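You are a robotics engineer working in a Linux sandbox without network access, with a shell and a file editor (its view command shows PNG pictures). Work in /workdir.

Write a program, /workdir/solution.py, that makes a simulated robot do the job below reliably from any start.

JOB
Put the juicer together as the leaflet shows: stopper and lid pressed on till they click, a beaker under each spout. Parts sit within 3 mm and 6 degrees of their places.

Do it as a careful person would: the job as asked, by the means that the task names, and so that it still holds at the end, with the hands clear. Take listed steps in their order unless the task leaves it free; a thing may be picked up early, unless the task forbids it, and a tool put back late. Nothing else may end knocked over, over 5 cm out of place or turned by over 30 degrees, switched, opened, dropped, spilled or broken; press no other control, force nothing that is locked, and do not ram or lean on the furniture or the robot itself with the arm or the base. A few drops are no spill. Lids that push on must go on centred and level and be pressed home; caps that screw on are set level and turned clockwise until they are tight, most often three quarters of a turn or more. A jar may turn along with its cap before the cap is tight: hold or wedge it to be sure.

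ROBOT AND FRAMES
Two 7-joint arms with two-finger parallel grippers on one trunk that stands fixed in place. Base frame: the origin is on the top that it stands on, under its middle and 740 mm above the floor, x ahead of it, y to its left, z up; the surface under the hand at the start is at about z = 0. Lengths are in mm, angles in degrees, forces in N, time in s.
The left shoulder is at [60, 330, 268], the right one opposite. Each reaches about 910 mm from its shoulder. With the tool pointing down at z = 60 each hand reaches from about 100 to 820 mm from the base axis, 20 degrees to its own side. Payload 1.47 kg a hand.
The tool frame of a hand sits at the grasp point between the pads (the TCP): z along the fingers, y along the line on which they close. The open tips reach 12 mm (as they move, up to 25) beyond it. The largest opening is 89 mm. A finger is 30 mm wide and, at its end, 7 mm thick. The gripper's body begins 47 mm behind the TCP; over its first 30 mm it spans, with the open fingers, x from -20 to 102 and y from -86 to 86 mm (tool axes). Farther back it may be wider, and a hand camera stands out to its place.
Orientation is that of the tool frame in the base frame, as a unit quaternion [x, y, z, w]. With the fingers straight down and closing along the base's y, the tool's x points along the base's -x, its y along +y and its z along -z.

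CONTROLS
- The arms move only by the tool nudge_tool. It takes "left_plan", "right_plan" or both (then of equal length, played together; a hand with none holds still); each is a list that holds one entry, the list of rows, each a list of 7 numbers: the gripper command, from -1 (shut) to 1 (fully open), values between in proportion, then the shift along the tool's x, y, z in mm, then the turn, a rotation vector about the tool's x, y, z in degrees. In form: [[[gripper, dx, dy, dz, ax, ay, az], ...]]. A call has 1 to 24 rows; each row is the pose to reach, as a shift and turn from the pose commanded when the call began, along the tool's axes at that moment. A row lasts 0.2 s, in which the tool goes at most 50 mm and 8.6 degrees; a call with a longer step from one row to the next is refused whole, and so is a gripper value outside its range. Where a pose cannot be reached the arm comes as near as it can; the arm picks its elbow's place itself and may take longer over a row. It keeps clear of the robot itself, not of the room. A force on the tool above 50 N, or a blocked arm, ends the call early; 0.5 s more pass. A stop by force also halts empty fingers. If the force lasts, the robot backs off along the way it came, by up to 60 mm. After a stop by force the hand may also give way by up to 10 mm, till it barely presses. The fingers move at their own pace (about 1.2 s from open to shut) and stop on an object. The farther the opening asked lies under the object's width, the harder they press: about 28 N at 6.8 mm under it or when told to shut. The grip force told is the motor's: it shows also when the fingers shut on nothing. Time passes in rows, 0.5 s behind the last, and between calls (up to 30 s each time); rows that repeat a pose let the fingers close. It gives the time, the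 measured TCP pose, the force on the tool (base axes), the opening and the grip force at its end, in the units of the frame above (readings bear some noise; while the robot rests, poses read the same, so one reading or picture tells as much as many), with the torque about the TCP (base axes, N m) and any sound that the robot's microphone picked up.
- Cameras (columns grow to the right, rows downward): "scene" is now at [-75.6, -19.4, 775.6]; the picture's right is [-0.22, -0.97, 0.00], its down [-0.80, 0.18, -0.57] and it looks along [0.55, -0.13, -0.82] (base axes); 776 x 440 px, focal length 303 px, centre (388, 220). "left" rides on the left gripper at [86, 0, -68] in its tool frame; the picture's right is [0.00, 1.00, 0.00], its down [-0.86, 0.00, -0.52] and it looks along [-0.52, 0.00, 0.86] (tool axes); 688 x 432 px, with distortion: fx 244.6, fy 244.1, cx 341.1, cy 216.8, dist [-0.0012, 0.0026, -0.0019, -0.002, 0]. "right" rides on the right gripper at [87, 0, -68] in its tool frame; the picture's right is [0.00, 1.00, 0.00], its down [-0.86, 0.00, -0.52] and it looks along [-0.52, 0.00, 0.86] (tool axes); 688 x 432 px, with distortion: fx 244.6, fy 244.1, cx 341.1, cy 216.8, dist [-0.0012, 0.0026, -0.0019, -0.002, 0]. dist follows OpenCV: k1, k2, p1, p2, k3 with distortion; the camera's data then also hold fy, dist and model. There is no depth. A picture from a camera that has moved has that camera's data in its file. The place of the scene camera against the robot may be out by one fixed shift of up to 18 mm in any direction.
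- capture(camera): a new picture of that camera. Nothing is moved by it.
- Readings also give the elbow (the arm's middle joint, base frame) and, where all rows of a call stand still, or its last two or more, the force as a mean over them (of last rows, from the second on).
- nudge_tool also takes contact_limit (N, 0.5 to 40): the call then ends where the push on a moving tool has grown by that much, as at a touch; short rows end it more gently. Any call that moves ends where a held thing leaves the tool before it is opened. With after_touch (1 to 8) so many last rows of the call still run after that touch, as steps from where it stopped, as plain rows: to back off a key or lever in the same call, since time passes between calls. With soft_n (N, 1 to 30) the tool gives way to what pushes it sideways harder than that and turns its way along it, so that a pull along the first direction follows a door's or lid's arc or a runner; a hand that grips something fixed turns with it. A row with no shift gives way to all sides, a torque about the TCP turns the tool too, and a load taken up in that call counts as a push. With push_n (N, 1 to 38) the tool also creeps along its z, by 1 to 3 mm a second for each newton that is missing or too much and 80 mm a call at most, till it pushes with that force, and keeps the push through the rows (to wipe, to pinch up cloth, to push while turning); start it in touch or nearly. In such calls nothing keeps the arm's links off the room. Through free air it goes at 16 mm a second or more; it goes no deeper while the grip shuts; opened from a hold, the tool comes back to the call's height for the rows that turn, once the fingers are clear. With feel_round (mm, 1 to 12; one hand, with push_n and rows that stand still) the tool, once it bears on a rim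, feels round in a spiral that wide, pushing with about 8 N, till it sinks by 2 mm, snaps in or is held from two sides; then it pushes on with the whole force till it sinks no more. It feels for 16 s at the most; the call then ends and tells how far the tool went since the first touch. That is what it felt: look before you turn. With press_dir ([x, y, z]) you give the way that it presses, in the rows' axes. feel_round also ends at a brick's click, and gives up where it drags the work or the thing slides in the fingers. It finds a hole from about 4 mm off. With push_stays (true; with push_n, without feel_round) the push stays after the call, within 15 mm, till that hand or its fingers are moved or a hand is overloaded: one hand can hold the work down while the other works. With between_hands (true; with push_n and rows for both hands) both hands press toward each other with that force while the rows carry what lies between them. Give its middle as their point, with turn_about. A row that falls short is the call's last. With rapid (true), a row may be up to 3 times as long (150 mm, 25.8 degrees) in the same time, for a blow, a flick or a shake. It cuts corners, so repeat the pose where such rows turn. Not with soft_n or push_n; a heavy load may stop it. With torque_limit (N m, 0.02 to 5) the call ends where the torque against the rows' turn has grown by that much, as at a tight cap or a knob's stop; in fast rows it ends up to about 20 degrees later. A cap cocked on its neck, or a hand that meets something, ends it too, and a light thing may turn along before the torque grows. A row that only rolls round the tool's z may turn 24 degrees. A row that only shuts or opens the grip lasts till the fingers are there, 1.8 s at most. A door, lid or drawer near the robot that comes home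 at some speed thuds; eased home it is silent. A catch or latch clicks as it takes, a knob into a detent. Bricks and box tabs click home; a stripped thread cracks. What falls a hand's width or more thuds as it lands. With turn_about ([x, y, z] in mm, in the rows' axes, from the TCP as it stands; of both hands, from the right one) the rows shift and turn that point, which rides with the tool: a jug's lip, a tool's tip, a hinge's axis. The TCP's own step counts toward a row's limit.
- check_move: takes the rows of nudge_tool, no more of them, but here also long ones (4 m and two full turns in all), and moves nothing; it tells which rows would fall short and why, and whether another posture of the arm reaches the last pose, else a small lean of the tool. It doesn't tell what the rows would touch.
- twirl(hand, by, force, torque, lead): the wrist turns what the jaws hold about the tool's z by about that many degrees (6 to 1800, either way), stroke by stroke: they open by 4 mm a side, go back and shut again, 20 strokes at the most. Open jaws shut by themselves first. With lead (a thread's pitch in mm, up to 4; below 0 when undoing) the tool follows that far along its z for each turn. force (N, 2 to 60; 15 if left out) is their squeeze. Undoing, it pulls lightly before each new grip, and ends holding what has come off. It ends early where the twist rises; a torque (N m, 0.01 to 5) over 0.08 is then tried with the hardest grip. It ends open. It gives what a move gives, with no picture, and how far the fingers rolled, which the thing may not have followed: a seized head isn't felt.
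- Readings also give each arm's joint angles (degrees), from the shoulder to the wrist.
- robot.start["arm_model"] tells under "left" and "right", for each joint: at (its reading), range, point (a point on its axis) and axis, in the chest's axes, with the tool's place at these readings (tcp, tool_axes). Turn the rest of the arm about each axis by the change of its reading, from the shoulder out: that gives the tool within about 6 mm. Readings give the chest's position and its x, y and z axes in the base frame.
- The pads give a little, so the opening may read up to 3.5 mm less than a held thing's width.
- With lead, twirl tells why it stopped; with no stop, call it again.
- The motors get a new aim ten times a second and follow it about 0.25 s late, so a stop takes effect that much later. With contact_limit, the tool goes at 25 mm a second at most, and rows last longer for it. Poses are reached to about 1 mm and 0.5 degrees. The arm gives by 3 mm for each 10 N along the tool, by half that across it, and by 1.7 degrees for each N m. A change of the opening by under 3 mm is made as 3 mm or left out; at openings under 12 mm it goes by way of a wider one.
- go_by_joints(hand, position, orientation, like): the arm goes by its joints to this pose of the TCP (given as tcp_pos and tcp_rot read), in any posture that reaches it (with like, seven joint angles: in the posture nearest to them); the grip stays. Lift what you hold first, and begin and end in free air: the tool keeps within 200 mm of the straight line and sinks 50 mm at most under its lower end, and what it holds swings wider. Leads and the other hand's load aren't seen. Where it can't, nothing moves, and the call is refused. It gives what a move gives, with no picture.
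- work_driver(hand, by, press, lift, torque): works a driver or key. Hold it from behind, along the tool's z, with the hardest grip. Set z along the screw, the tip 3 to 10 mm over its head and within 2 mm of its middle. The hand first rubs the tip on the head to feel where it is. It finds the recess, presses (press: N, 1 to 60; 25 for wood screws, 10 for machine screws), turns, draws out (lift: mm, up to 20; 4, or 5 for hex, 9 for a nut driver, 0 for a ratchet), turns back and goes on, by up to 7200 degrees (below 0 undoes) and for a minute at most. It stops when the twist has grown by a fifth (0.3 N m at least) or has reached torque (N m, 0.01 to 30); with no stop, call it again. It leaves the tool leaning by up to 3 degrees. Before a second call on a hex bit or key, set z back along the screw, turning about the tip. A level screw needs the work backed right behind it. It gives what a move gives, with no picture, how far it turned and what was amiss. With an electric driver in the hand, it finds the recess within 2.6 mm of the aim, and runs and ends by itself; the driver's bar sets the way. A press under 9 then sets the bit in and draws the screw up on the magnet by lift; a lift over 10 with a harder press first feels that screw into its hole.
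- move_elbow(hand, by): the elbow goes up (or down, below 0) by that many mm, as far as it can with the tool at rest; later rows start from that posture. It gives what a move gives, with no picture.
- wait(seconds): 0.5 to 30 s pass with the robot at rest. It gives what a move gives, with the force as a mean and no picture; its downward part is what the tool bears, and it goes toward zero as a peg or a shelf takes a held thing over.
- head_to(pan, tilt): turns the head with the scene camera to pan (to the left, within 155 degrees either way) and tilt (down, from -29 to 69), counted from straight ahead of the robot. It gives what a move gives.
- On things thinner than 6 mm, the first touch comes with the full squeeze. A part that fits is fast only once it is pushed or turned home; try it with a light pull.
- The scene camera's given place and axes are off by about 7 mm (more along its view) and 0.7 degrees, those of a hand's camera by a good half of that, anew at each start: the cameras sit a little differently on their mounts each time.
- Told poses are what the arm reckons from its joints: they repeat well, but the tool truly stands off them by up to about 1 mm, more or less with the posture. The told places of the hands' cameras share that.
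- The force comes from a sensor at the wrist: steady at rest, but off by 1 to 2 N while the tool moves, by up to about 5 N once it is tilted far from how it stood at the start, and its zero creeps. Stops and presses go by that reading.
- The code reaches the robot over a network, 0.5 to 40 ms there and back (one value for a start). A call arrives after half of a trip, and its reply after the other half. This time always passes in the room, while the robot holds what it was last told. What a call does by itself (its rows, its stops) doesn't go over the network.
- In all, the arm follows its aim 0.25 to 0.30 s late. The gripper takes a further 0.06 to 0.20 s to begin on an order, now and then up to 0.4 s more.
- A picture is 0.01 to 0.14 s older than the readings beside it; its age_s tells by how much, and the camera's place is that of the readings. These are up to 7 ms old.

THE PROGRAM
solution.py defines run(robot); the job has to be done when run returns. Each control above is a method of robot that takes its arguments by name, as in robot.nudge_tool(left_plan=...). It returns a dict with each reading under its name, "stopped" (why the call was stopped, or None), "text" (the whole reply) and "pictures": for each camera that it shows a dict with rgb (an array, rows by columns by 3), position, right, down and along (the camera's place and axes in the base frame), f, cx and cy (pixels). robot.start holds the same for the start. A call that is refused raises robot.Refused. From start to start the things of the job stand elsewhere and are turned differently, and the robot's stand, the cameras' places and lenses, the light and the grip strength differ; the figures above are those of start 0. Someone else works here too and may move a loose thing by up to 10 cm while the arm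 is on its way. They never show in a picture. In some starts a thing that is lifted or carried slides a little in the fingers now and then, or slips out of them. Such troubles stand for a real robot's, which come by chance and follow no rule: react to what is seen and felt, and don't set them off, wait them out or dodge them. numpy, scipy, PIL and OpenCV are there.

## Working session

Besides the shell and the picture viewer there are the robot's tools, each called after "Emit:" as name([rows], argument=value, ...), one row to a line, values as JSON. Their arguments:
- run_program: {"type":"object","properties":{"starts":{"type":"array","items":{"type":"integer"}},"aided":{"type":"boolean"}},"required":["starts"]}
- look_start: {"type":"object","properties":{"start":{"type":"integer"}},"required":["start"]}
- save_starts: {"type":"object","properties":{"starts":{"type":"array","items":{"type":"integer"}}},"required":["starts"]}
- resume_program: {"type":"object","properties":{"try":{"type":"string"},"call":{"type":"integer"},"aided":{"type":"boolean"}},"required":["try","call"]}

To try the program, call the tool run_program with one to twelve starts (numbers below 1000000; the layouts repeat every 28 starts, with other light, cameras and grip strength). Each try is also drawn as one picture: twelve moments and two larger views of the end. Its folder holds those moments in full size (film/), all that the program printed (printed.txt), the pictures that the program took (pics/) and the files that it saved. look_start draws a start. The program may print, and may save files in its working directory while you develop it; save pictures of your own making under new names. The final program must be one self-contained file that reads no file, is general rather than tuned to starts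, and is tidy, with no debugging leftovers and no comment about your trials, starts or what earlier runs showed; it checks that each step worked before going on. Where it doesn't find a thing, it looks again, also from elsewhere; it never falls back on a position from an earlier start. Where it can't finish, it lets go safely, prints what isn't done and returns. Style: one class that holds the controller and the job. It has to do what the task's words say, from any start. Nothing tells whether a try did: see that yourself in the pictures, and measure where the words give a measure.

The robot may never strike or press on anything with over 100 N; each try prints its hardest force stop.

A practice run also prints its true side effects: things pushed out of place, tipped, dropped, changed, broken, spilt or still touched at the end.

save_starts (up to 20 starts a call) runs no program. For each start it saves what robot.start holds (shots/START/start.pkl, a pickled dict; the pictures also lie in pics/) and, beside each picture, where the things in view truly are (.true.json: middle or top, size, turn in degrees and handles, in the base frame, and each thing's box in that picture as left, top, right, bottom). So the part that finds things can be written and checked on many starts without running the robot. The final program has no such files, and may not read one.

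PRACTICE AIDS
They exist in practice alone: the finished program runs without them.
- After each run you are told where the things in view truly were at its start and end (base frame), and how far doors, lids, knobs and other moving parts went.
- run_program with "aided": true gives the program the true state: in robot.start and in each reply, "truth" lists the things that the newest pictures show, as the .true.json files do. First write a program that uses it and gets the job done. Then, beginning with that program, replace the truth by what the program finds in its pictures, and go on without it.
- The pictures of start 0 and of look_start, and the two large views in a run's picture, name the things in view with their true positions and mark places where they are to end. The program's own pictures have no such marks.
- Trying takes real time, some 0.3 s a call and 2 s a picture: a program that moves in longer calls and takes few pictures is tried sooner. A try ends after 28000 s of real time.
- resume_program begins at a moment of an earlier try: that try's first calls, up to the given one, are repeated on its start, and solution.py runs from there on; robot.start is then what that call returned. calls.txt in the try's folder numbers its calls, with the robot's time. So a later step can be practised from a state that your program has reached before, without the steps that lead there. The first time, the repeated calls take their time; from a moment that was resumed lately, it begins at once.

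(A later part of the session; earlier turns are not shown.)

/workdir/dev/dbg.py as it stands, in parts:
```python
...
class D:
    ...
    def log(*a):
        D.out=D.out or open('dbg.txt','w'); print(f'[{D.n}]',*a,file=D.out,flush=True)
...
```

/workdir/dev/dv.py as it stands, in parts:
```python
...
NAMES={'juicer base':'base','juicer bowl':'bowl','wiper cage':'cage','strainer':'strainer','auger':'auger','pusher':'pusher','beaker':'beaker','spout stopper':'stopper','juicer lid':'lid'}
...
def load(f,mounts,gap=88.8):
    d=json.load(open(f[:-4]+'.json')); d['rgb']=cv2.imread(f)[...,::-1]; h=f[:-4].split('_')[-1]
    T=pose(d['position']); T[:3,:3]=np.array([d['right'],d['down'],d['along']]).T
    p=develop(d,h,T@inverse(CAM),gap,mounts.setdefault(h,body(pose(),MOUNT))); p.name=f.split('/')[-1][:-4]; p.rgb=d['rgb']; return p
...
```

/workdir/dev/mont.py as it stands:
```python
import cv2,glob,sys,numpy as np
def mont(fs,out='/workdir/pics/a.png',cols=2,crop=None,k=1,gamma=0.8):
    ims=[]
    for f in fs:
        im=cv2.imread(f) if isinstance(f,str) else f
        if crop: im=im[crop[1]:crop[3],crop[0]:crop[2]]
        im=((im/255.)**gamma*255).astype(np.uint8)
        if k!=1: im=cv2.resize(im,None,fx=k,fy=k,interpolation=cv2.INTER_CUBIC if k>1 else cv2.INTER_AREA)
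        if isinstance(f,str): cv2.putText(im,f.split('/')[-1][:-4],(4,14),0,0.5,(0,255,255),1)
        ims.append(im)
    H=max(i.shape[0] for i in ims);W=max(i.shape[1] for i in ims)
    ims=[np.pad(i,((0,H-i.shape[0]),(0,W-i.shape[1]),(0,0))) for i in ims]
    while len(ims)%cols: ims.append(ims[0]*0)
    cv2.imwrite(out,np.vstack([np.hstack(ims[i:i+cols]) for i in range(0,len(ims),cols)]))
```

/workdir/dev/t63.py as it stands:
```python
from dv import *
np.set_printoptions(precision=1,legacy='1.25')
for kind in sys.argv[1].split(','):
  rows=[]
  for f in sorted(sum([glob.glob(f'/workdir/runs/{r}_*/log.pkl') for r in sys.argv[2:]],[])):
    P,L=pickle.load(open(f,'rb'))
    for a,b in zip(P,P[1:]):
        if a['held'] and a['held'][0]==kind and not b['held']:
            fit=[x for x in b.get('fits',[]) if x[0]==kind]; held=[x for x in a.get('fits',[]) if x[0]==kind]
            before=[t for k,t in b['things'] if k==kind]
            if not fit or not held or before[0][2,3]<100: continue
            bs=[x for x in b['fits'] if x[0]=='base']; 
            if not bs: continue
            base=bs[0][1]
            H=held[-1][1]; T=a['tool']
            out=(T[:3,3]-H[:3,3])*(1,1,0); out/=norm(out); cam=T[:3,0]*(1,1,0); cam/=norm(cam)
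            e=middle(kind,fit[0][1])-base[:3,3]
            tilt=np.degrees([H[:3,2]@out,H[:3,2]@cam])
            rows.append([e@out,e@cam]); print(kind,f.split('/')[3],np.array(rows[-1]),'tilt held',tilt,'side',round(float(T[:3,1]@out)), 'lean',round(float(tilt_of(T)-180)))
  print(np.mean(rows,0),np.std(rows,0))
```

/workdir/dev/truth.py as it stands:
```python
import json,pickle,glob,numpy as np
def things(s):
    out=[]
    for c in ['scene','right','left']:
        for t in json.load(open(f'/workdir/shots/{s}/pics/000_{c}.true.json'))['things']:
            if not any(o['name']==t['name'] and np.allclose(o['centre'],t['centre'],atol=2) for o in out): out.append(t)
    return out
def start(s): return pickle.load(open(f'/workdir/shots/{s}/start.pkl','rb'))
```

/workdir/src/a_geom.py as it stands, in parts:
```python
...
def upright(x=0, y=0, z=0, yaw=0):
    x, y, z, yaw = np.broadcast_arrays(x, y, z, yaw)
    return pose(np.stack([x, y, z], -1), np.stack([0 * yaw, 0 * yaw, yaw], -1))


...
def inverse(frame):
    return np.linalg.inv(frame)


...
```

Emit:
run_program(starts=[275,260,270,272,274,254,276,277], aided=true)

```text
start 275: the program ran to its end; ended at 769 s after 370 calls; force stops 0; side effects: none; picture: runs/029_start275/film.png
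truly, at the start (base frame, mm): juicer base middle [219.0, -80.0, 99.0], turned 158.0 degrees; juicer bowl middle [271.0, -322.0, 31.0], turned 157.0 degrees; wiper cage middle [91.0, 108.0, 36.0], turned -2.0 degrees; strainer middle [460.0, 115.0, 43.0], turned -112.0 degrees; auger middle [199.0, 278.0, 49.0], turned 98.0 degrees; pusher middle [337.0, 110.0, 39.0], turned -62.0 degrees; beaker middle [388.0, 280.0, 50.0], turned 152.0 degrees; beaker middle [288.0, -608.0, 50.0], turned 163.0 degrees; spout stopper middle [572.0, -241.0, 13.0], turned -140.0 degrees; juicer lid middle [599.0, -462.0, 58.0], turned 84.0 degrees; empty kale pouch middle [428.0, 370.0, 60.0], turned 0.0 degrees; empty carrot pouch middle [293.0, 370.0, 60.0], turned 0.0 degrees; empty carrot pouch middle [428.0, 455.0, 60.0], turned 0.0 degrees; leaflet middle [642.0, 200.0, 133.0], turned -90.0 degrees; empty kale pouch middle [293.0, 455.0, 60.0], turned 0.0 degrees; stopper holder middle [483.0, -290.0, 8.0], turned -90.0 degrees
truly, at the end (base frame, mm): juicer base middle [259.0, -60.0, 99.0], turned 158.0 degrees; juicer bowl middle [256.0, -61.0, 149.0], turned 159.0 degrees; wiper cage middle [261.0, -55.0, 159.0], turned 158.0 degrees; strainer middle [260.0, -55.0, 166.0], turned 109.0 degrees; auger middle [183.0, 363.0, 32.0], turned 12.0 degrees; pusher middle [337.0, 110.0, 39.0], turned -62.0 degrees; beaker middle [388.0, 280.0, 50.0], turned 152.0 degrees; beaker middle [288.0, -608.0, 50.0], turned 163.0 degrees; spout stopper middle [180.0, -23.0, 161.0], turned 18.0 degrees; juicer lid middle [599.0, -462.0, 58.0], turned 84.0 degrees; empty carrot pouch middle [293.0, 370.0, 60.0], turned 0.0 degrees; empty kale pouch middle [293.0, 455.0, 60.0], turned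 0.0 degrees; empty kale pouch middle [428.0, 370.0, 60.0], turned 0.0 degrees; empty carrot pouch middle [428.0, 455.0, 60.0], turned 0.0 degrees; small croquette middle [222.0, -792.0, 17.0], turned -90.0 degrees; short divider middle [329.0, -860.0, 27.0], turned -90.0 degrees
bowl: the bowl did not come away
auger: the left arm did not get there: stopped (left hand): the held thing left the tool; the commanded pose is now the measured one
auger: no hand can bring the auger to its place
auger: no hand can bring the auger to its place
auger: no hand can bring the auger to its place
auger: no hand can bring the auger to its place
auger: no hand can bring the auger to its place
auger: no hand can bring the auger to its place
auger: no hand can bring the auger to its place
auger: no hand can bring the auger to its place
auger: no hand can bring the auger to its place
auger: no hand can bring the auger to its place
auger: no hand can bring the auger to its place
ABORT too many troubles

start 260: the program ran to its end; ended at 746 s after 441 calls; force stops 0; side effects: none; picture: runs/029_start260/film.png
truly, at the start (base frame, mm): juicer base middle [245.0, 143.0, 99.0], turned -29.0 degrees; juicer bowl middle [277.0, -90.0, 31.0], turned -9.0 degrees; wiper cage middle [241.0, 324.0, 36.0], turned -95.0 degrees; strainer middle [461.0, 335.0, 43.0], turned 78.0 degrees; auger middle [302.0, 465.0, 49.0], turned -20.0 degrees; beaker middle [436.0, 468.0, 50.0], turned -117.0 degrees; beaker middle [283.0, -283.0, 50.0], turned -67.0 degrees; spout stopper middle [444.0, -393.0, 13.0], turned 59.0 degrees; juicer lid middle [511.0, -230.0, 58.0], turned -42.0 degrees; stopper holder middle [483.0, -90.0, 8.0], turned -90.0 degrees; empty carrot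 pouch middle [293.0, 570.0, 60.0], turned 0.0 degrees; empty kale pouch middle [428.0, 570.0, 60.0], turned 0.0 degrees; empty kale pouch middle [293.0, 655.0, 60.0], turned 0.0 degrees; empty carrot pouch middle [428.0, 655.0, 60.0], turned 0.0 degrees; leaflet middle [639.0, 427.0, 133.0], turned -91.0 degrees
truly, at the end (base frame, mm): juicer base middle [283.0, 159.0, 99.0], turned -27.0 degrees; juicer bowl middle [286.0, 160.0, 149.0], turned -28.0 degrees; pusher middle [268.0, 132.0, 268.0], turned -80.0 degrees; beaker middle [380.0, 103.0, 50.0], turned -13.0 degrees; beaker middle [181.0, 207.0, 50.0], turned -55.0 degrees; spout stopper middle [358.0, 114.0, 161.0], turned 31.0 degrees; juicer lid middle [283.0, 160.0, 232.0], turned -28.0 degrees; empty kale pouch middle [293.0, 655.0, 60.0], turned 0.0 degrees; rice roll slice middle [223.0, -728.0, 16.0], turned -90.0 degrees; short divider middle [329.0, -660.0, 27.0], turned -90.0 degrees; chicken bite middle [223.0, -661.0, 20.0], turned -90.0 degrees; empty carrot pouch middle [293.0, 570.0, 60.0], turned 0.0 degrees; rice roll slice middle [143.0, -728.0, 16.0], turned -90.0 degrees; long divider middle [377.0, -660.0, 27.0], turned -90.0 degrees; chicken bite middle [143.0, -661.0, 20.0], turned -90.0 degrees; empty carrot pouch middle [428.0, 655.0, 60.0], turned 0.0 degrees
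The juicer is put together.

start 270: the program ran to its end; ended at 805 s after 487 calls; force stops 0; side effects: none; picture: runs/029_start270/film.png
truly, at the start (base frame, mm): juicer base middle [400.0, 55.0, 99.0], turned -1.0 degrees; juicer bowl middle [258.0, -303.0, 31.0], turned -175.0 degrees; wiper cage middle [434.0, 244.0, 36.0], turned 86.0 degrees; strainer middle [191.0, -100.0, 43.0], turned 71.0 degrees; auger middle [148.0, 172.0, 49.0], turned 2.0 degrees; pusher middle [319.0, 323.0, 39.0], turned -43.0 degrees; beaker middle [432.0, 351.0, 50.0], turned -85.0 degrees; beaker middle [279.0, -459.0, 50.0], turned 27.0 degrees; spout stopper middle [575.0, -47.0, 13.0], turned -158.0 degrees; juicer lid middle [473.0, -323.0, 58.0], turned 86.0 degrees; leaflet middle [614.0, 329.0, 133.0], turned -91.0 degrees; empty kale pouch middle [428.0, 470.0, 60.0], turned 0.0 degrees; empty carrot pouch middle [293.0, 470.0, 60.0], turned 0.0 degrees; empty carrot pouch middle [428.0, 555.0, 60.0], turned 0.0 degrees; empty kale pouch middle [293.0, 555.0, 60.0], turned 0.0 degrees; stopper holder middle [483.0, -190.0, 8.0], turned -90.0 degrees
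truly, at the end (base frame, mm): juicer base middle [400.0, 55.0, 99.0], turned -1.0 degrees; juicer bowl middle [403.0, 57.0, 149.0], turned -1.0 degrees; pusher middle [400.0, 23.0, 268.0], turned -149.0 degrees; beaker middle [287.0, 52.0, 50.0], turned -108.0 degrees; juicer lid middle [401.0, 55.0, 232.0], turned 0.0 degrees; short divider middle [329.0, -760.0, 27.0], turned -90.0 degrees; chicken bite middle [223.0, -761.0, 20.0], turned -90.0 degrees; small croquette middle [223.0, -692.0, 17.0], turned -90.0 degrees; long divider middle [377.0, -760.0, 27.0], turned -90.0 degrees; rice roll slice middle [223.0, -828.0, 16.0], turned -90.0 degrees; chicken bite middle [143.0, -761.0, 20.0], turned -90.0 degrees; small croquette middle [143.0, -692.0, 17.0], turned -90.0 degrees; steel food tray middle [183.0, -760.0, 6.0], turned -90.0 degrees; filling stand middle [357.0, 795.0, 71.0], turned -90.0 degrees; divider holder middle [353.0, -760.0, 7.0], turned -90.0 degrees; rice roll slice middle [143.0, -828.0, 16.0], turned -90.0 degrees
auger: the auger did not come away
pusher: the right arm did not get there: stopped (right hand): the held thing left the tool; the commanded pose is now the measured one
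The juicer is put together.

start 272: the program ran to its end; ended at 571 s after 370 calls; force stops 0; side effects: none; picture: runs/029_start272/film.png
truly, at the start (base frame, mm): juicer base middle [339.0, -23.0, 99.0], turned -79.0 degrees; juicer bowl middle [233.0, -396.0, 31.0], turned 86.0 degrees; wiper cage middle [405.0, 168.0, 36.0], turned -87.0 degrees; strainer middle [516.0, -177.0, 43.0], turned -3.0 degrees; auger middle [174.0, 111.0, 49.0], turned -61.0 degrees; pusher middle [237.0, 220.0, 39.0], turned 178.0 degrees; beaker middle [394.0, 282.0, 50.0], turned 144.0 degrees; beaker middle [377.0, -167.0, 50.0], turned 6.0 degrees; spout stopper middle [269.0, -222.0, 13.0], turned 132.0 degrees; juicer lid middle [424.0, -510.0, 58.0], turned -177.0 degrees; empty kale pouch middle [428.0, 370.0, 60.0], turned 0.0 degrees; empty carrot pouch middle [293.0, 370.0, 60.0], turned 0.0 degrees; stopper holder middle [483.0, -290.0, 8.0], turned -90.0 degrees; leaflet middle [612.0, 198.0, 133.0], turned -92.0 degrees; empty carrot pouch middle [428.0, 455.0, 60.0], turned 0.0 degrees; empty kale pouch middle [293.0, 455.0, 60.0], turned 0.0 degrees
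truly, at the end (base frame, mm): juicer base middle [339.0, -23.0, 99.0], turned -79.0 degrees; juicer bowl middle [342.0, -25.0, 149.0], turned -79.0 degrees; wiper cage middle [334.0, -24.0, 159.0], turned 103.0 degrees; strainer middle [334.0, -23.0, 166.0], turned 22.0 degrees; auger middle [334.0, -25.0, 172.0], turned -124.0 degrees; pusher middle [308.0, -29.0, 268.0], turned 83.0 degrees; beaker middle [311.0, 87.0, 50.0], turned -24.0 degrees; beaker middle [356.0, -134.0, 50.0], turned 6.0 degrees; spout stopper middle [351.0, -109.0, 161.0], turned 147.0 degrees; juicer lid middle [339.0, -23.0, 232.0], turned -79.0 degrees; small croquette middle [223.0, -792.0, 17.0], turned -90.0 degrees; short divider middle [329.0, -860.0, 27.0], turned -90.0 degrees; chicken bite middle [223.0, -861.0, 20.0], turned -90.0 degrees; small croquette middle [143.0, -792.0, 17.0], turned -90.0 degrees; filling stand middle [357.0, 695.0, 71.0], turned -90.0 degrees; long divider middle [377.0, -860.0, 27.0], turned -90.0 degrees
The juicer is put together.

start 274: the program ran to its end; ended at 572 s after 365 calls; force stops 0; side effects: none; picture: runs/029_start274/film.png
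truly, at the start (base frame, mm): juicer base middle [508.0, -367.0, 99.0], turned -93.0 degrees; wiper cage middle [308.0, -150.0, 36.0], turned -95.0 degrees; strainer middle [456.0, -130.0, 43.0], turned 100.0 degrees; auger middle [201.0, 93.0, 49.0], turned 172.0 degrees; pusher middle [334.0, 79.0, 39.0], turned -48.0 degrees; beaker middle [450.0, 22.0, 50.0], turned -92.0 degrees; beaker middle [348.0, -543.0, 50.0], turned -43.0 degrees; spout stopper middle [497.0, -220.0, 13.0], turned -138.0 degrees; juicer lid middle [599.0, -609.0, 58.0], turned 77.0 degrees; leaflet middle [637.0, -5.0, 133.0], turned -92.0 degrees; stopper holder middle [483.0, -490.0, 8.0], turned -90.0 degrees; empty kale pouch middle [428.0, 170.0, 60.0], turned 0.0 degrees; empty carrot pouch middle [293.0, 170.0, 60.0], turned 0.0 degrees; empty carrot pouch middle [428.0, 255.0, 60.0], turned 0.0 degrees; empty kale pouch middle [293.0, 255.0, 60.0], turned 0.0 degrees
truly, at the end (base frame, mm): juicer base middle [508.0, -368.0, 99.0], turned -93.0 degrees; juicer bowl middle [511.0, -370.0, 149.0], turned -93.0 degrees; wiper cage middle [504.0, -367.0, 159.0], turned -93.0 degrees; strainer middle [504.0, -367.0, 166.0], turned 173.0 degrees; auger middle [504.0, -367.0, 172.0], turned 78.0 degrees; pusher middle [477.0, -365.0, 268.0], turned 20.0 degrees; beaker middle [511.0, -255.0, 50.0], turned -170.0 degrees; beaker middle [497.0, -480.0, 50.0], turned 44.0 degrees; spout stopper middle [498.0, -454.0, 161.0], turned -172.0 degrees; juicer lid middle [509.0, -367.0, 232.0], turned -94.0 degrees
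The juicer is put together.

start 254: the program ran to its end; ended at 724 s after 432 calls; force stops 0; side effects: none; picture: runs/029_start254/film.png
truly, at the start (base frame, mm): juicer base middle [189.0, -142.0, 99.0], turned -16.0 degrees; juicer bowl middle [226.0, -459.0, 31.0], turned 174.0 degrees; wiper cage middle [299.0, 33.0, 36.0], turned -85.0 degrees; strainer middle [432.0, 22.0, 43.0], turned 87.0 degrees; auger middle [168.0, 71.0, 49.0], turned 100.0 degrees; pusher middle [379.0, 134.0, 39.0], turned 87.0 degrees; beaker middle [600.0, -219.0, 50.0], turned -103.0 degrees; beaker middle [335.0, -706.0, 50.0], turned 156.0 degrees; spout stopper middle [351.0, -287.0, 13.0], turned -53.0 degrees; juicer lid middle [614.0, -461.0, 58.0], turned 26.0 degrees; small croquette middle [222.0, -892.0, 17.0], turned -90.0 degrees; small croquette middle [142.0, -892.0, 17.0], turned -90.0 degrees; chicken bite middle [223.0, -961.0, 20.0], turned -90.0 degrees; short divider middle [329.0, -960.0, 27.0], turned -90.0 degrees; chicken bite middle [143.0, -961.0, 20.0], turned -90.0 degrees; steel food tray middle [183.0, -960.0, 6.0], turned -90.0 degrees
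truly, at the end (base frame, mm): juicer base middle [232.0, -152.0, 99.0], turned -14.0 degrees; juicer bowl middle [235.0, -150.0, 149.0], turned -14.0 degrees; wiper cage middle [231.0, -156.0, 159.0], turned -16.0 degrees; strainer middle [232.0, -156.0, 166.0], turned -154.0 degrees; auger middle [232.0, -157.0, 172.0], turned 86.0 degrees; pusher middle [225.0, -182.0, 269.0], turned -2.0 degrees; beaker middle [124.0, -129.0, 50.0], turned -169.0 degrees; juicer lid middle [233.0, -151.0, 233.0], turned -14.0 degrees; small croquette middle [222.0, -892.0, 17.0], turned -90.0 degrees; blue bridge middle [240.0, 595.0, 5.0], turned -90.0 degrees; filling stand middle [357.0, 595.0, 71.0], turned -90.0 degrees; small croquette middle [142.0, -892.0, 17.0], turned -90.0 degrees
The juicer is put together.

start 276: the program ran to its end; ended at 748 s after 484 calls; force stops 0; side effects: none; picture: runs/029_start276/film.png
truly, at the start (base frame, mm): juicer base middle [346.0, -233.0, 99.0], turned 12.0 degrees; juicer bowl middle [374.0, -617.0, 31.0], turned 108.0 degrees; wiper cage middle [154.0, -110.0, 36.0], turned -42.0 degrees; strainer middle [427.0, -27.0, 43.0], turned -157.0 degrees; auger middle [126.0, 137.0, 49.0], turned 78.0 degrees; pusher middle [331.0, 154.0, 39.0], turned -136.0 degrees; beaker middle [428.0, 175.0, 50.0], turned 78.0 degrees; beaker middle [306.0, -415.0, 50.0], turned -33.0 degrees; spout stopper middle [495.0, -206.0, 13.0], turned -113.0 degrees; juicer lid middle [581.0, -558.0, 58.0], turned 92.0 degrees; stopper holder middle [483.0, -390.0, 8.0], turned -90.0 degrees; empty carrot pouch middle [293.0, 270.0, 60.0], turned 0.0 degrees; empty kale pouch middle [428.0, 270.0, 60.0], turned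 0.0 degrees; leaflet middle [626.0, 75.0, 133.0], turned -90.0 degrees
truly, at the end (base frame, mm): juicer base middle [346.0, -233.0, 99.0], turned 12.0 degrees; juicer bowl middle [347.0, -230.0, 149.0], turned 12.0 degrees; wiper cage middle [346.0, -238.0, 159.0], turned -168.0 degrees; strainer middle [346.0, -239.0, 166.0], turned -101.0 degrees; auger middle [346.0, -238.0, 172.0], turned 89.0 degrees; pusher middle [352.0, -265.0, 269.0], turned -4.0 degrees; beaker middle [237.0, -261.0, 50.0], turned -88.0 degrees; beaker middle [456.0, -216.0, 50.0], turned 71.0 degrees; juicer lid middle [346.0, -233.0, 233.0], turned 11.0 degrees; small croquette middle [223.0, -892.0, 17.0], turned -90.0 degrees; blue bridge middle [240.0, 595.0, 5.0], turned -90.0 degrees; filling stand middle [357.0, 595.0, 71.0], turned -90.0 degrees; small croquette middle [143.0, -892.0, 17.0], turned -90.0 degrees
The juicer is put together.

start 277: the program ran to its end; ended at 787 s after 485 calls; force stops 0; side effects: none; picture: runs/029_start277/film.png
truly, at the start (base frame, mm): juicer base middle [336.0, 46.0, 99.0], turned -83.0 degrees; juicer bowl middle [147.0, -144.0, 31.0], turned 168.0 degrees; wiper cage middle [150.0, 135.0, 36.0], turned 73.0 degrees; strainer middle [383.0, 270.0, 43.0], turned 141.0 degrees; auger middle [201.0, 439.0, 49.0], turned 75.0 degrees; pusher middle [379.0, 410.0, 39.0], turned 1.0 degrees; beaker middle [467.0, 441.0, 50.0], turned 1.0 degrees; beaker middle [344.0, -446.0, 50.0], turned -126.0 degrees; spout stopper middle [325.0, 166.0, 13.0], turned 144.0 degrees; juicer lid middle [554.0, -273.0, 58.0], turned 20.0 degrees; empty kale pouch middle [428.0, 520.0, 60.0], turned 0.0 degrees; empty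 carrot pouch middle [293.0, 520.0, 60.0], turned 0.0 degrees; empty carrot pouch middle [428.0, 605.0, 60.0], turned 0.0 degrees; empty kale pouch middle [293.0, 605.0, 60.0], turned 0.0 degrees; leaflet middle [635.0, 395.0, 133.0], turned -89.0 degrees; stopper holder middle [483.0, -140.0, 8.0], turned -90.0 degrees
truly, at the end (base frame, mm): juicer base middle [336.0, 46.0, 99.0], turned -83.0 degrees; juicer bowl middle [339.0, 43.0, 149.0], turned -82.0 degrees; pusher middle [304.0, 42.0, 269.0], turned -155.0 degrees; beaker middle [317.0, 156.0, 50.0], turned -177.0 degrees; beaker middle [345.0, -68.0, 50.0], turned 178.0 degrees; spout stopper middle [343.0, -42.0, 161.0], turned -170.0 degrees; juicer lid middle [336.0, 46.0, 233.0], turned -82.0 degrees; short divider middle [329.0, -710.0, 27.0], turned -90.0 degrees; empty kale pouch middle [293.0, 605.0, 60.0], turned 0.0 degrees; chicken bite middle [223.0, -711.0, 20.0], turned -90.0 degrees; rice roll slice middle [223.0, -778.0, 16.0], turned -90.0 degrees; long divider middle [377.0, -710.0, 27.0], turned -90.0 degrees; chicken bite middle [143.0, -711.0, 20.0], turned -90.0 degrees; small croquette middle [222.0, -642.0, 17.0], turned -90.0 degrees; rice roll slice middle [143.0, -778.0, 16.0], turned -90.0 degrees; steel food tray middle [183.0, -710.0, 6.0], turned -90.0 degrees
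bowl: the left arm did not get there: stopped (left hand): the held thing left the tool; the commanded pose is now the measured one
The juicer is put together.
```

```bash
cd /workdir; grep -n "auger\|rescue\|  ->\|put aside" runs/029_start275/dbg.txt | cut -c1-260 | tail -42
```

```text
166:[310] recognise auger 0.27@[186.7 358.5  49. ]t0 0.45@[194.2 354.5  49. ]t0 0.68@[180.9 363.8  32.1]t121 0.68@[181.  363.9  32.1]t121 0.00@[ 265.  -170.    35.4]t75 0.25@[248.6 -54.9 206.9]t13
167:[310] rescue auger direct inf
168:[310]   -> inf None
169:[310] rescue auger direct inf
170:[310]   -> inf None
171:[310] TROUBLE no hand can bring the auger to its place
172:[320] recognise auger 0.39@[189.8 355.9  49. ]t0 0.43@[192.7 355.2  49. ]t0 0.67@[181.1 364.3  32.1]t121 0.68@[181.3 364.4  32.1]t121 0.00@[ 265.  -170.    35.4]t75 0.24@[250.7 -60.5 203.8]t9
173:[320] rescue auger direct inf
174:[320]   -> inf None
175:[320] rescue auger direct inf
176:[320]   -> inf None
177:[320] TROUBLE no hand can bring the auger to its place
178:[330] recognise auger 0.31@[186.7 358.2  49. ]t0 0.43@[194.1 353.9  49. ]t0 0.68@[180.9 364.4  32.1]t121 0.68@[181.  364.4  32.1]t121 0.00@[ 265.  -170.    35.4]t75 0.03@[ 230.  -161.9   35.4]t75
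179:[330] rescue auger direct inf
180:[330]   -> inf None
181:[330] rescue auger direct inf
182:[330]   -> inf None
183:[330] TROUBLE no hand can bring the auger to its place
184:[340] recognise auger 0.26@[190.2 361.   49. ]t0 0.39@[190.2 355.   49. ]t0 0.67@[180.7 363.8  32.1]t121 0.67@[181.1 364.1  32.1]t121 0.00@[ 265.  -170.    35.4]t75 0.28@[248.4 -54.5 207. ]t13
185:[340] rescue auger direct inf
186:[340]   -> inf None
187:[340] rescue auger direct inf
188:[340]   -> inf None
189:[340] TROUBLE no hand can bring the auger to its place
190:[350] recognise auger 0.31@[186.4 359.1  49. ]t0 0.45@[192.8 355.4  49. ]t0 0.17@[379.9 523.3  49. ]t0 0.66@[181.2 364.   32.1]t121 0.66@[181.2 364.   32.1]t121 0.00@[ 265.  -170.    35.4]t75 0.26@[268.  -54.3 187.4]t6
191:[350] rescue auger direct inf
192:[350]   -> inf None
193:[350] rescue auger direct inf
194:[350]   -> inf None
195:[350] TROUBLE no hand can bring the auger to its place
196:[360] recognise auger 0.38@[190.6 356.3  49. ]t0 0.42@[193.9 354.2  49. ]t0 0.66@[180.8 363.9  32.1]t121 0.66@[180.7 363.8  32.1]t121 0.00@[ 265.  -170.    35.4]t75 0.25@[267.2 -57.  187. ]t8
197:[360] rescue auger direct inf
198:[360]   -> inf None
199:[360] rescue auger direct inf
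200:[360]   -> inf None
201:[360] TROUBLE no hand can bring the auger to its place
202:[370] recognise auger 0.27@[186.6 363.7  49. ]t0 0.45@[193.7 354.4  49. ]t0 0.69@[181.3 364.1  32.1]t121 0.70@[181.3 364.1  32.1]t121 0.00@[ 265.  -170.    35.4]t75 0.32@[253.3 -54.3 205.9]t8
203:[370] rescue auger direct inf
204:[370]   -> inf None
205:[370] rescue auger direct inf
206:[370]   -> inf None
207:[370] TROUBLE no hand can bring the auger to its place
```

View /workdir/runs/029_start275/film.png

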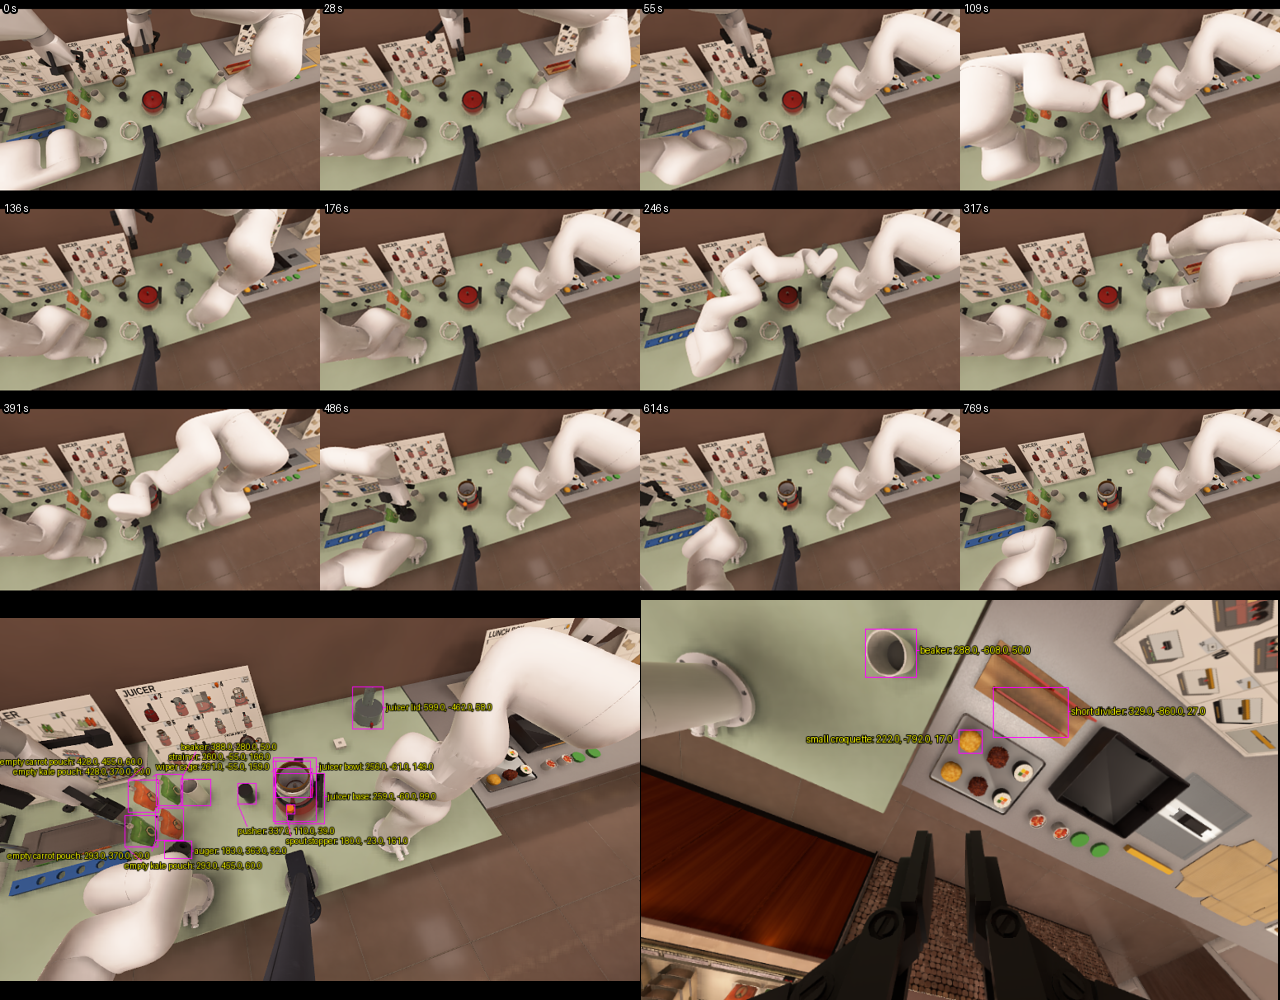

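```bash
cd /workdir/dev; cat > t70.py <<'E'
from dv import *
np.set_printoptions(precision=1,legacy='1.25')
for f in sorted(sum([glob.glob(f'/workdir/runs/{r}_*/log.pkl') for r in sys.argv[1:]],[])):
    P,L=pickle.load(open(f,'rb')); last={}
    for p in P:
        T=p.get('truth') or []
        for t in T:
            if t['name'] in NAMES: last[t['name']]=t
    if not last: continue
    if f==f: k0=list(last.values())[0]
    c=lambda t: np.array(t.get('centre',t.get('middle')),float)
    b=last['juicer base']; B=upright(*c(b)[:2],0,b['yaw'])@upright(0,-5.4)
    print(f.split('/')[3],{NAMES[n]:(inverse(B)@np.r_[c(t),1])[:3] for n,t in last.items() if NAMES[n] in('cage','strainer','auger','pusher')})
print(k0)
E
OMP_NUM_THREADS=1 python3 t70.py 029; OMP_NUM_THREADS=1 python3 t63.py strainer 029; grep -h "set lid\|set bowl" ../runs/029_*/dbg.txt
```

```text
029_start254 {'cage': array([ -0. ,   1.3, 159. ]), 'strainer': array([  1. ,   1.5, 166. ]), 'auger': array([  1.2,   0.5, 172. ]), 'pusher': array([  0.5, -25.4, 269. ])}
029_start260 {'cage': array([  0. ,   0.9, 159. ]), 'strainer': array([  0. ,   0.9, 166. ]), 'auger': array([  0. ,   0.9, 172. ]), 'pusher': array([ -1.1, -25.5, 268. ])}
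029_start270 {'cage': array([  1.1,  -1.6, 159. ]), 'strainer': array([  1.1,  -0.6, 166. ]), 'auger': array([  1.1,  -0.6, 172. ]), 'pusher': array([  0.6, -26.6, 268. ])}
029_start272 {'cage': array([  0. ,   0.3, 159. ]), 'strainer': array([ -1. ,   0.5, 166. ]), 'auger': array([  1. ,   0.1, 172. ]), 'pusher': array([ -0. , -26.2, 268. ])}
029_start274 {'cage': array([ -0.8,   1.4, 159. ]), 'strainer': array([ -0.8,   1.4, 166. ]), 'auger': array([ -0.8,   1.4, 172. ]), 'pusher': array([ -1.4, -25.7, 268. ])}
029_start275 {'cage': array([  0.,   0., 159.]), 'strainer': array([  0.9,   0.4, 166. ]), 'auger': array([ 228.9, -358.3,   32. ]), 'pusher': array([  -8.6, -181.4,   39. ])}
029_start276 {'cage': array([ -1. ,   0.5, 159. ]), 'strainer': array([ -1.2,  -0.5, 166. ]), 'auger': array([ -1. ,   0.5, 172. ]), 'pusher': array([ -0.8, -27.1, 269. ])}
029_start277 {'cage': array([  0.4,   0.3, 159. ]), 'strainer': array([ -0.6,   0.4, 166. ]), 'auger': array([ -0.7,  -0.6, 172. ]), 'pusher': array([  0.1, -26.8, 269. ])}
{'name': 'juicer base', 'centre': [336.0, 46.0, 99.0], 'size': [148.0, 166.0, 198.0], 'yaw': -83.0, 'tilt': 0, 'foot_top_z': [0.0, 198.0]}
strainer 029_start254 [0.1 0.5] tilt held [0.2 0.1] side -1 lean 0
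strainer 029_start260 [-0.2  0. ] tilt held [-0.3  0.1] side 1 lean 0
strainer 029_start270 [-0.2  0.1] tilt held [ 0.  -0.2] side -1 lean 0
strainer 029_start272 [ 1. -0.] tilt held [-0.5 -0. ] side -1 lean 0
strainer 029_start274 [-0.5  0.2] tilt held [-0.1 -0.1] side 1 lean 0
strainer 029_start275 [-0.4 -0.4] tilt held [-0.2  0.3] side 1 lean 0
strainer 029_start276 [-0.8 -0. ] tilt held [-0.3 -0.1] side -1 lean 0
strainer 029_start277 [-0.6  0.3] tilt held [-0.1 -0.2] side -1 lean 0
[-0.2  0.1] [0.5 0.3]
[104] set bowl short [ 0.  -0.1  0.2] [-0.1, -0.2, -0.9]
[261] set lid short [-0.3 -0.5  0.8] [-0.6, -0.3, -1.0]
[105] set bowl short [0.4 0.2 0.1] [1.3, -0.3, -0.6]
[268] set lid short [ 0.1 -0.2 -0. ] [-0.4, 0.2, -1.7]
[53] set bowl short [-0.6  0.4  0.5] [0.2, -0.2, -2.1]
[267] set lid short [-0.2  0.9  0. ] [0.1, 0.5, -1.4]
[58] set bowl short [-0.1  0.4  0.8] [0.0, 0.7, -1.6]
[223] set lid short [0.1 0.  0.4] [-0.5, -0.2, -1.6]
[69] set bowl short [ 0.1  0.3 -0.9] [0.1, 0.1, -1.8]
[223] set lid short [-0.3 -0.1  0.6] [-0.7, 0.0, -2.2]
[142] set bowl short [0.1 0.3 0.1] [-0.1, -0.2, -1.6]
[55] set bowl short [0.1 0.1 1.4] [-0.3, 0.1, -0.9]
[211] set lid short [ 0.2 -0.1  0.3] [0.0, 0.0, -1.0]
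[78] set bowl short [-0.5  0.2  0.6] [0.2, -1.5, -1.5]
[243] set lid short [ 0.4 -0.4  0.5] [0.5, -0.2, -0.9]
```

```bash
cd /workdir/dev; cat t51.py; echo ------; cat t8.py | head -50; ls ../runs/029_start275/*.pkl; grep -n "auger" ../runs/029_start275/dbg.txt | head -22 | cut -c1-220
```

```text
from t40 import *
def views(run,n,k=3):
    P,L=pickle.load(open(f'/workdir/runs/{run}/log.pkl','rb')); return [p['n'] for p in P if p['n']<=n][-k:]
CASES2=[(r,views(r,n),k,at) for r,n,k,at in (('024_start178',88,'stopper',(371,-87)),('024_start178',326,'stopper',(131,276)),('024_start173',98,'stopper',(518,-15)),('024_start181',100,'stopper',(308,-241)),('024_start181',140,'stopper',(238,-81)),('023_start175',123,'stopper',(541,-474)),('024_start184',89,'stopper',(652,-246)),
 ('024_start184',325,'auger',(197,-50)),('024_start171',239,'auger',(198,217)),('024_start181',340,'auger',(328,250)),('024_start173',510,'beaker',(437,194)),('024_start184',591,'beaker',(278,198)),('024_start173',354,'pusher',(398,243)),('024_start192',187,'strainer',(366,15)))]
def parts(ps,t,others):
    out=[]
    for p in ps:
        f,w=agreement(p,t,others,t.pose[None]); s=SHAPES[t.kind].spots; SHAPES[t.kind].spots=[]; e,_=agreement(p,t,others,t.pose[None]); SHAPES[t.kind].spots=s; out.append(f'{f[0]:.2f}/{e[0]:.2f}/{w:.0f}')
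    return ' '.join(out)
if __name__=='__main__':
    ims=[]
    for run,ns,kind,at in [CASES2[i] for i in map(int,sys.argv[1:])]:
        j,ps,part,others=case(run,ns,kind,at)
        a=size_up(ps,kind,*at,others); settle([a],others,False); b=size_up_lying(ps,kind,at,others); print(run,kind,show(a),parts(ps,a,others),'|',show(b),parts(ps,b,others))
        ims+=[overlay(p,[t],size=200,pad=8) for t in (b,a) for p in ps]
    mont(ims,cols=6)
------
from dv import *
import dv
np.set_printoptions(precision=0,legacy='1.25')
V='-v' in sys.argv
class D:
    log=staticmethod(lambda *a: V and print('      ',*a))
dv.D=D
class R: pass
def fake(L):
    r=R(); r.start=TR.start(L); j=JuicerJob(r); T=true_things(L)
    j.base=[t for t in T if t.kind=='base'][0]; j.loose=without(T,j.base)
    G=np.moveaxis(np.mgrid[GROUND],0,-1); H=np.zeros(G.shape[:2])
    for t in TR.things(L):
        if t['name']=='stopper holder': j.loose.append(body(upright(*t['centre'][:2],0,t['yaw']),STANDING,'holder'))
        elif t['name']=='leaflet': j.leaflets.append(body(upright(*t['centre'][:2],0,t['yaw']+90)@upright(-96.5)@LEANING,STANDING,'leaflet'))
        elif t['name'] not in NAMES:
            l=(np.dstack([G,0*H])-[*t['centre'][:2],0])@upright(yaw=t['yaw'])[:3,:3]
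            m=(abs(l[...,0])<t['size'][0]/2+8)&(abs(l[...,1])<t['size'][1]/2+8); H[m]=np.maximum(H[m],np.clip((l[m][:,1]/t['size'][1]+0.5),0,1)*t['size'][2]+10 if t['name']=='leaflet' else t['foot_top_z'][1]+10)
    H[footprints(j.things()+j.fixtures,20)]=0; j.heights=H; j.walls=[745,895 if L==7 else 995]; j.room=clutter_room(H)
    real=[f for f in sorted(glob.glob('/workdir/runs/*/map1.pkl')) if int(f.split('start')[1].split('/')[0])%28==L]
    if real: j.heights,w=pickle.load(open(real[-1],"rb"))[:2]; j.walls[0]=np.ravel(w)[0]; j.heights[footprints(j.leaflets,20)]=0; j.room=clutter_room(j.heights)
    j.real=bool(real); return j
if __name__=='__main__':
  for L in [int(a) for a in sys.argv[1:] if a!='-v']:
    j=fake(L); out=[]; t0=time.time()
    j.begin(STEPS[0])
    for p in j.holders():
        q=j.plan_shove(p)
        if q: out.append(f'SHOVE{q.hand[0]}{q.cost:.0f}{(q.end-p.pose)[:2,3]}'); p.pose=q.end
    out.append(f'T{j.beaker_trouble(j.base.pose):.0f}'); q=j.plan_shift()
    if q: out.append(f'SHIFT{q.hand[0]}{q.cost:.0f}{(q.end-j.base.pose)[:2,3]}'); j.base.pose=q.end; out.append(f"T{j.beaker_trouble(q.end):.0f}")
    for p in without(j.loose,j.part,*j.holders()):
        if apart(p,j.base)<450 and j.built_in(p):
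            stop=j.free_spots(p,MIDDLE)[0]; g,goal=j.plan(p,stop); out.append(f'EARLY {p.kind}{g.cost:.0f}{seat(goal)[:2,3]}'); p.pose=seat(goal)
    for st in STEPS:
        part=j.begin(st); o=st[0][:4]+':'
        for n in range(3):
            try:
                if part.kind=='beaker' and norm(part.pose[:2,3]-seat(j.goal)[:2,3])<120:
                    p=j.plan_push(part,part.pose[:3,3])
                    if p.cost<UNFIT: o+=f'PUSH{p.hand[0]}{p.cost:.0f}'; j.hand=p.hand; break
                g,goal=j.plan(part,j.goal); o+="XXXX"*int(g.cost>=UNFIT); o+=f'{g.hand[0]}{g.cost:.0f}/{grasps(part).leans[g.index]}'; j.hand=g.hand
                if goal.final: break
                o+='>'; part.pose=seat(goal)
            except RuntimeError as e: o+='XXXXX'; break
        out.append(o); part.pose=seat(j.goal); j.loose=without(j.loose,part); j.placed[st]=part
    print(L,'R'*j.real,*out,f'{time.time()-t0:.0f}s',flush=True)
    import resource; print('  MB',resource.getrusage(0).ru_maxrss//1024) if V else 0
../runs/029_start275/log.pkl
../runs/029_start275/map1.pkl
../runs/029_start275/map2.pkl
8:[30]      auger 0.73@[198.7 279.   49. ]t0 -0.0 next [0.22, 0.26]
34:[80]      auger 0.74@[198.6 279.1  49. ]t0 -0.0 next [0.24, 0.2]
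131:[240] plan auger taking [6.2 6. ] setting [0. 0.]
133:[247] track auger l [247] fit 0.67 w 514 [ 2.9 -1.   0.  -0.   0.  -0. ]
134:[250] track auger l [250] fit 0.61 w 587 [-2.4  1.5  0.  -0.  -0.  -0. ]
135:[255] held auger gap 18.0 first 0.87 [-0.1  0.   0.2 -0.3 -0.1 -0. ]
136:[259] held auger gap 18.0 steady 0.86 [ 0.1 -0.2  0.  -0.1 -0.  -0. ]
137:[259] carry auger 3.7 turn 15 [-0.  0. 37.] [-0.  0. 37.]
142:[269] recognise auger 0.01@[267.7 215.8  49. ]t0 0.33@[195.5 348.2  49. ]t0 0.18@[52.4 58.5 49. ]t0 0.67@[181.6 363.3  32.1]t121 0.67@[181.7 363.3  32.1]t121 0.00@[260.4 -54.6 172. ]t0
143:[269] rescue auger direct inf
145:[269] rescue auger direct inf
147:[269] TROUBLE no hand can bring the auger to its place
148:[280] recognise auger 0.27@[187.  363.2  49. ]t0 0.43@[192.4 354.7  49. ]t0 0.68@[181.3 363.8  32.1]t121 0.68@[181.3 363.9  32.1]t121 0.33@[252.7 -59.3 204. ]t9
149:[280] rescue auger direct inf
151:[280] rescue auger direct inf
153:[280] TROUBLE no hand can bring the auger to its place
154:[290] recognise auger 0.36@[190.5 356.4  49. ]t0 0.43@[194.2 353.   49. ]t0 0.67@[181.2 364.1  32.1]t121 0.67@[181.  364.   32.1]t121 0.00@[ 273.  -170.    35.4]t75 0.32@[248.9 -63.  204.1]t9
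155:[290] rescue auger direct inf
157:[290] rescue auger direct inf
159:[290] TROUBLE no hand can bring the auger to its place
160:[300] recognise auger 0.38@[190.1 356.7  49. ]t0 0.46@[193.  355.2  49. ]t0 0.69@[181.6 364.4  32.1]t121 0.69@[181.7 364.4  32.1]t121 0.43@[248.3 -50.3 208.7]t10
161:[300] rescue auger direct inf
```

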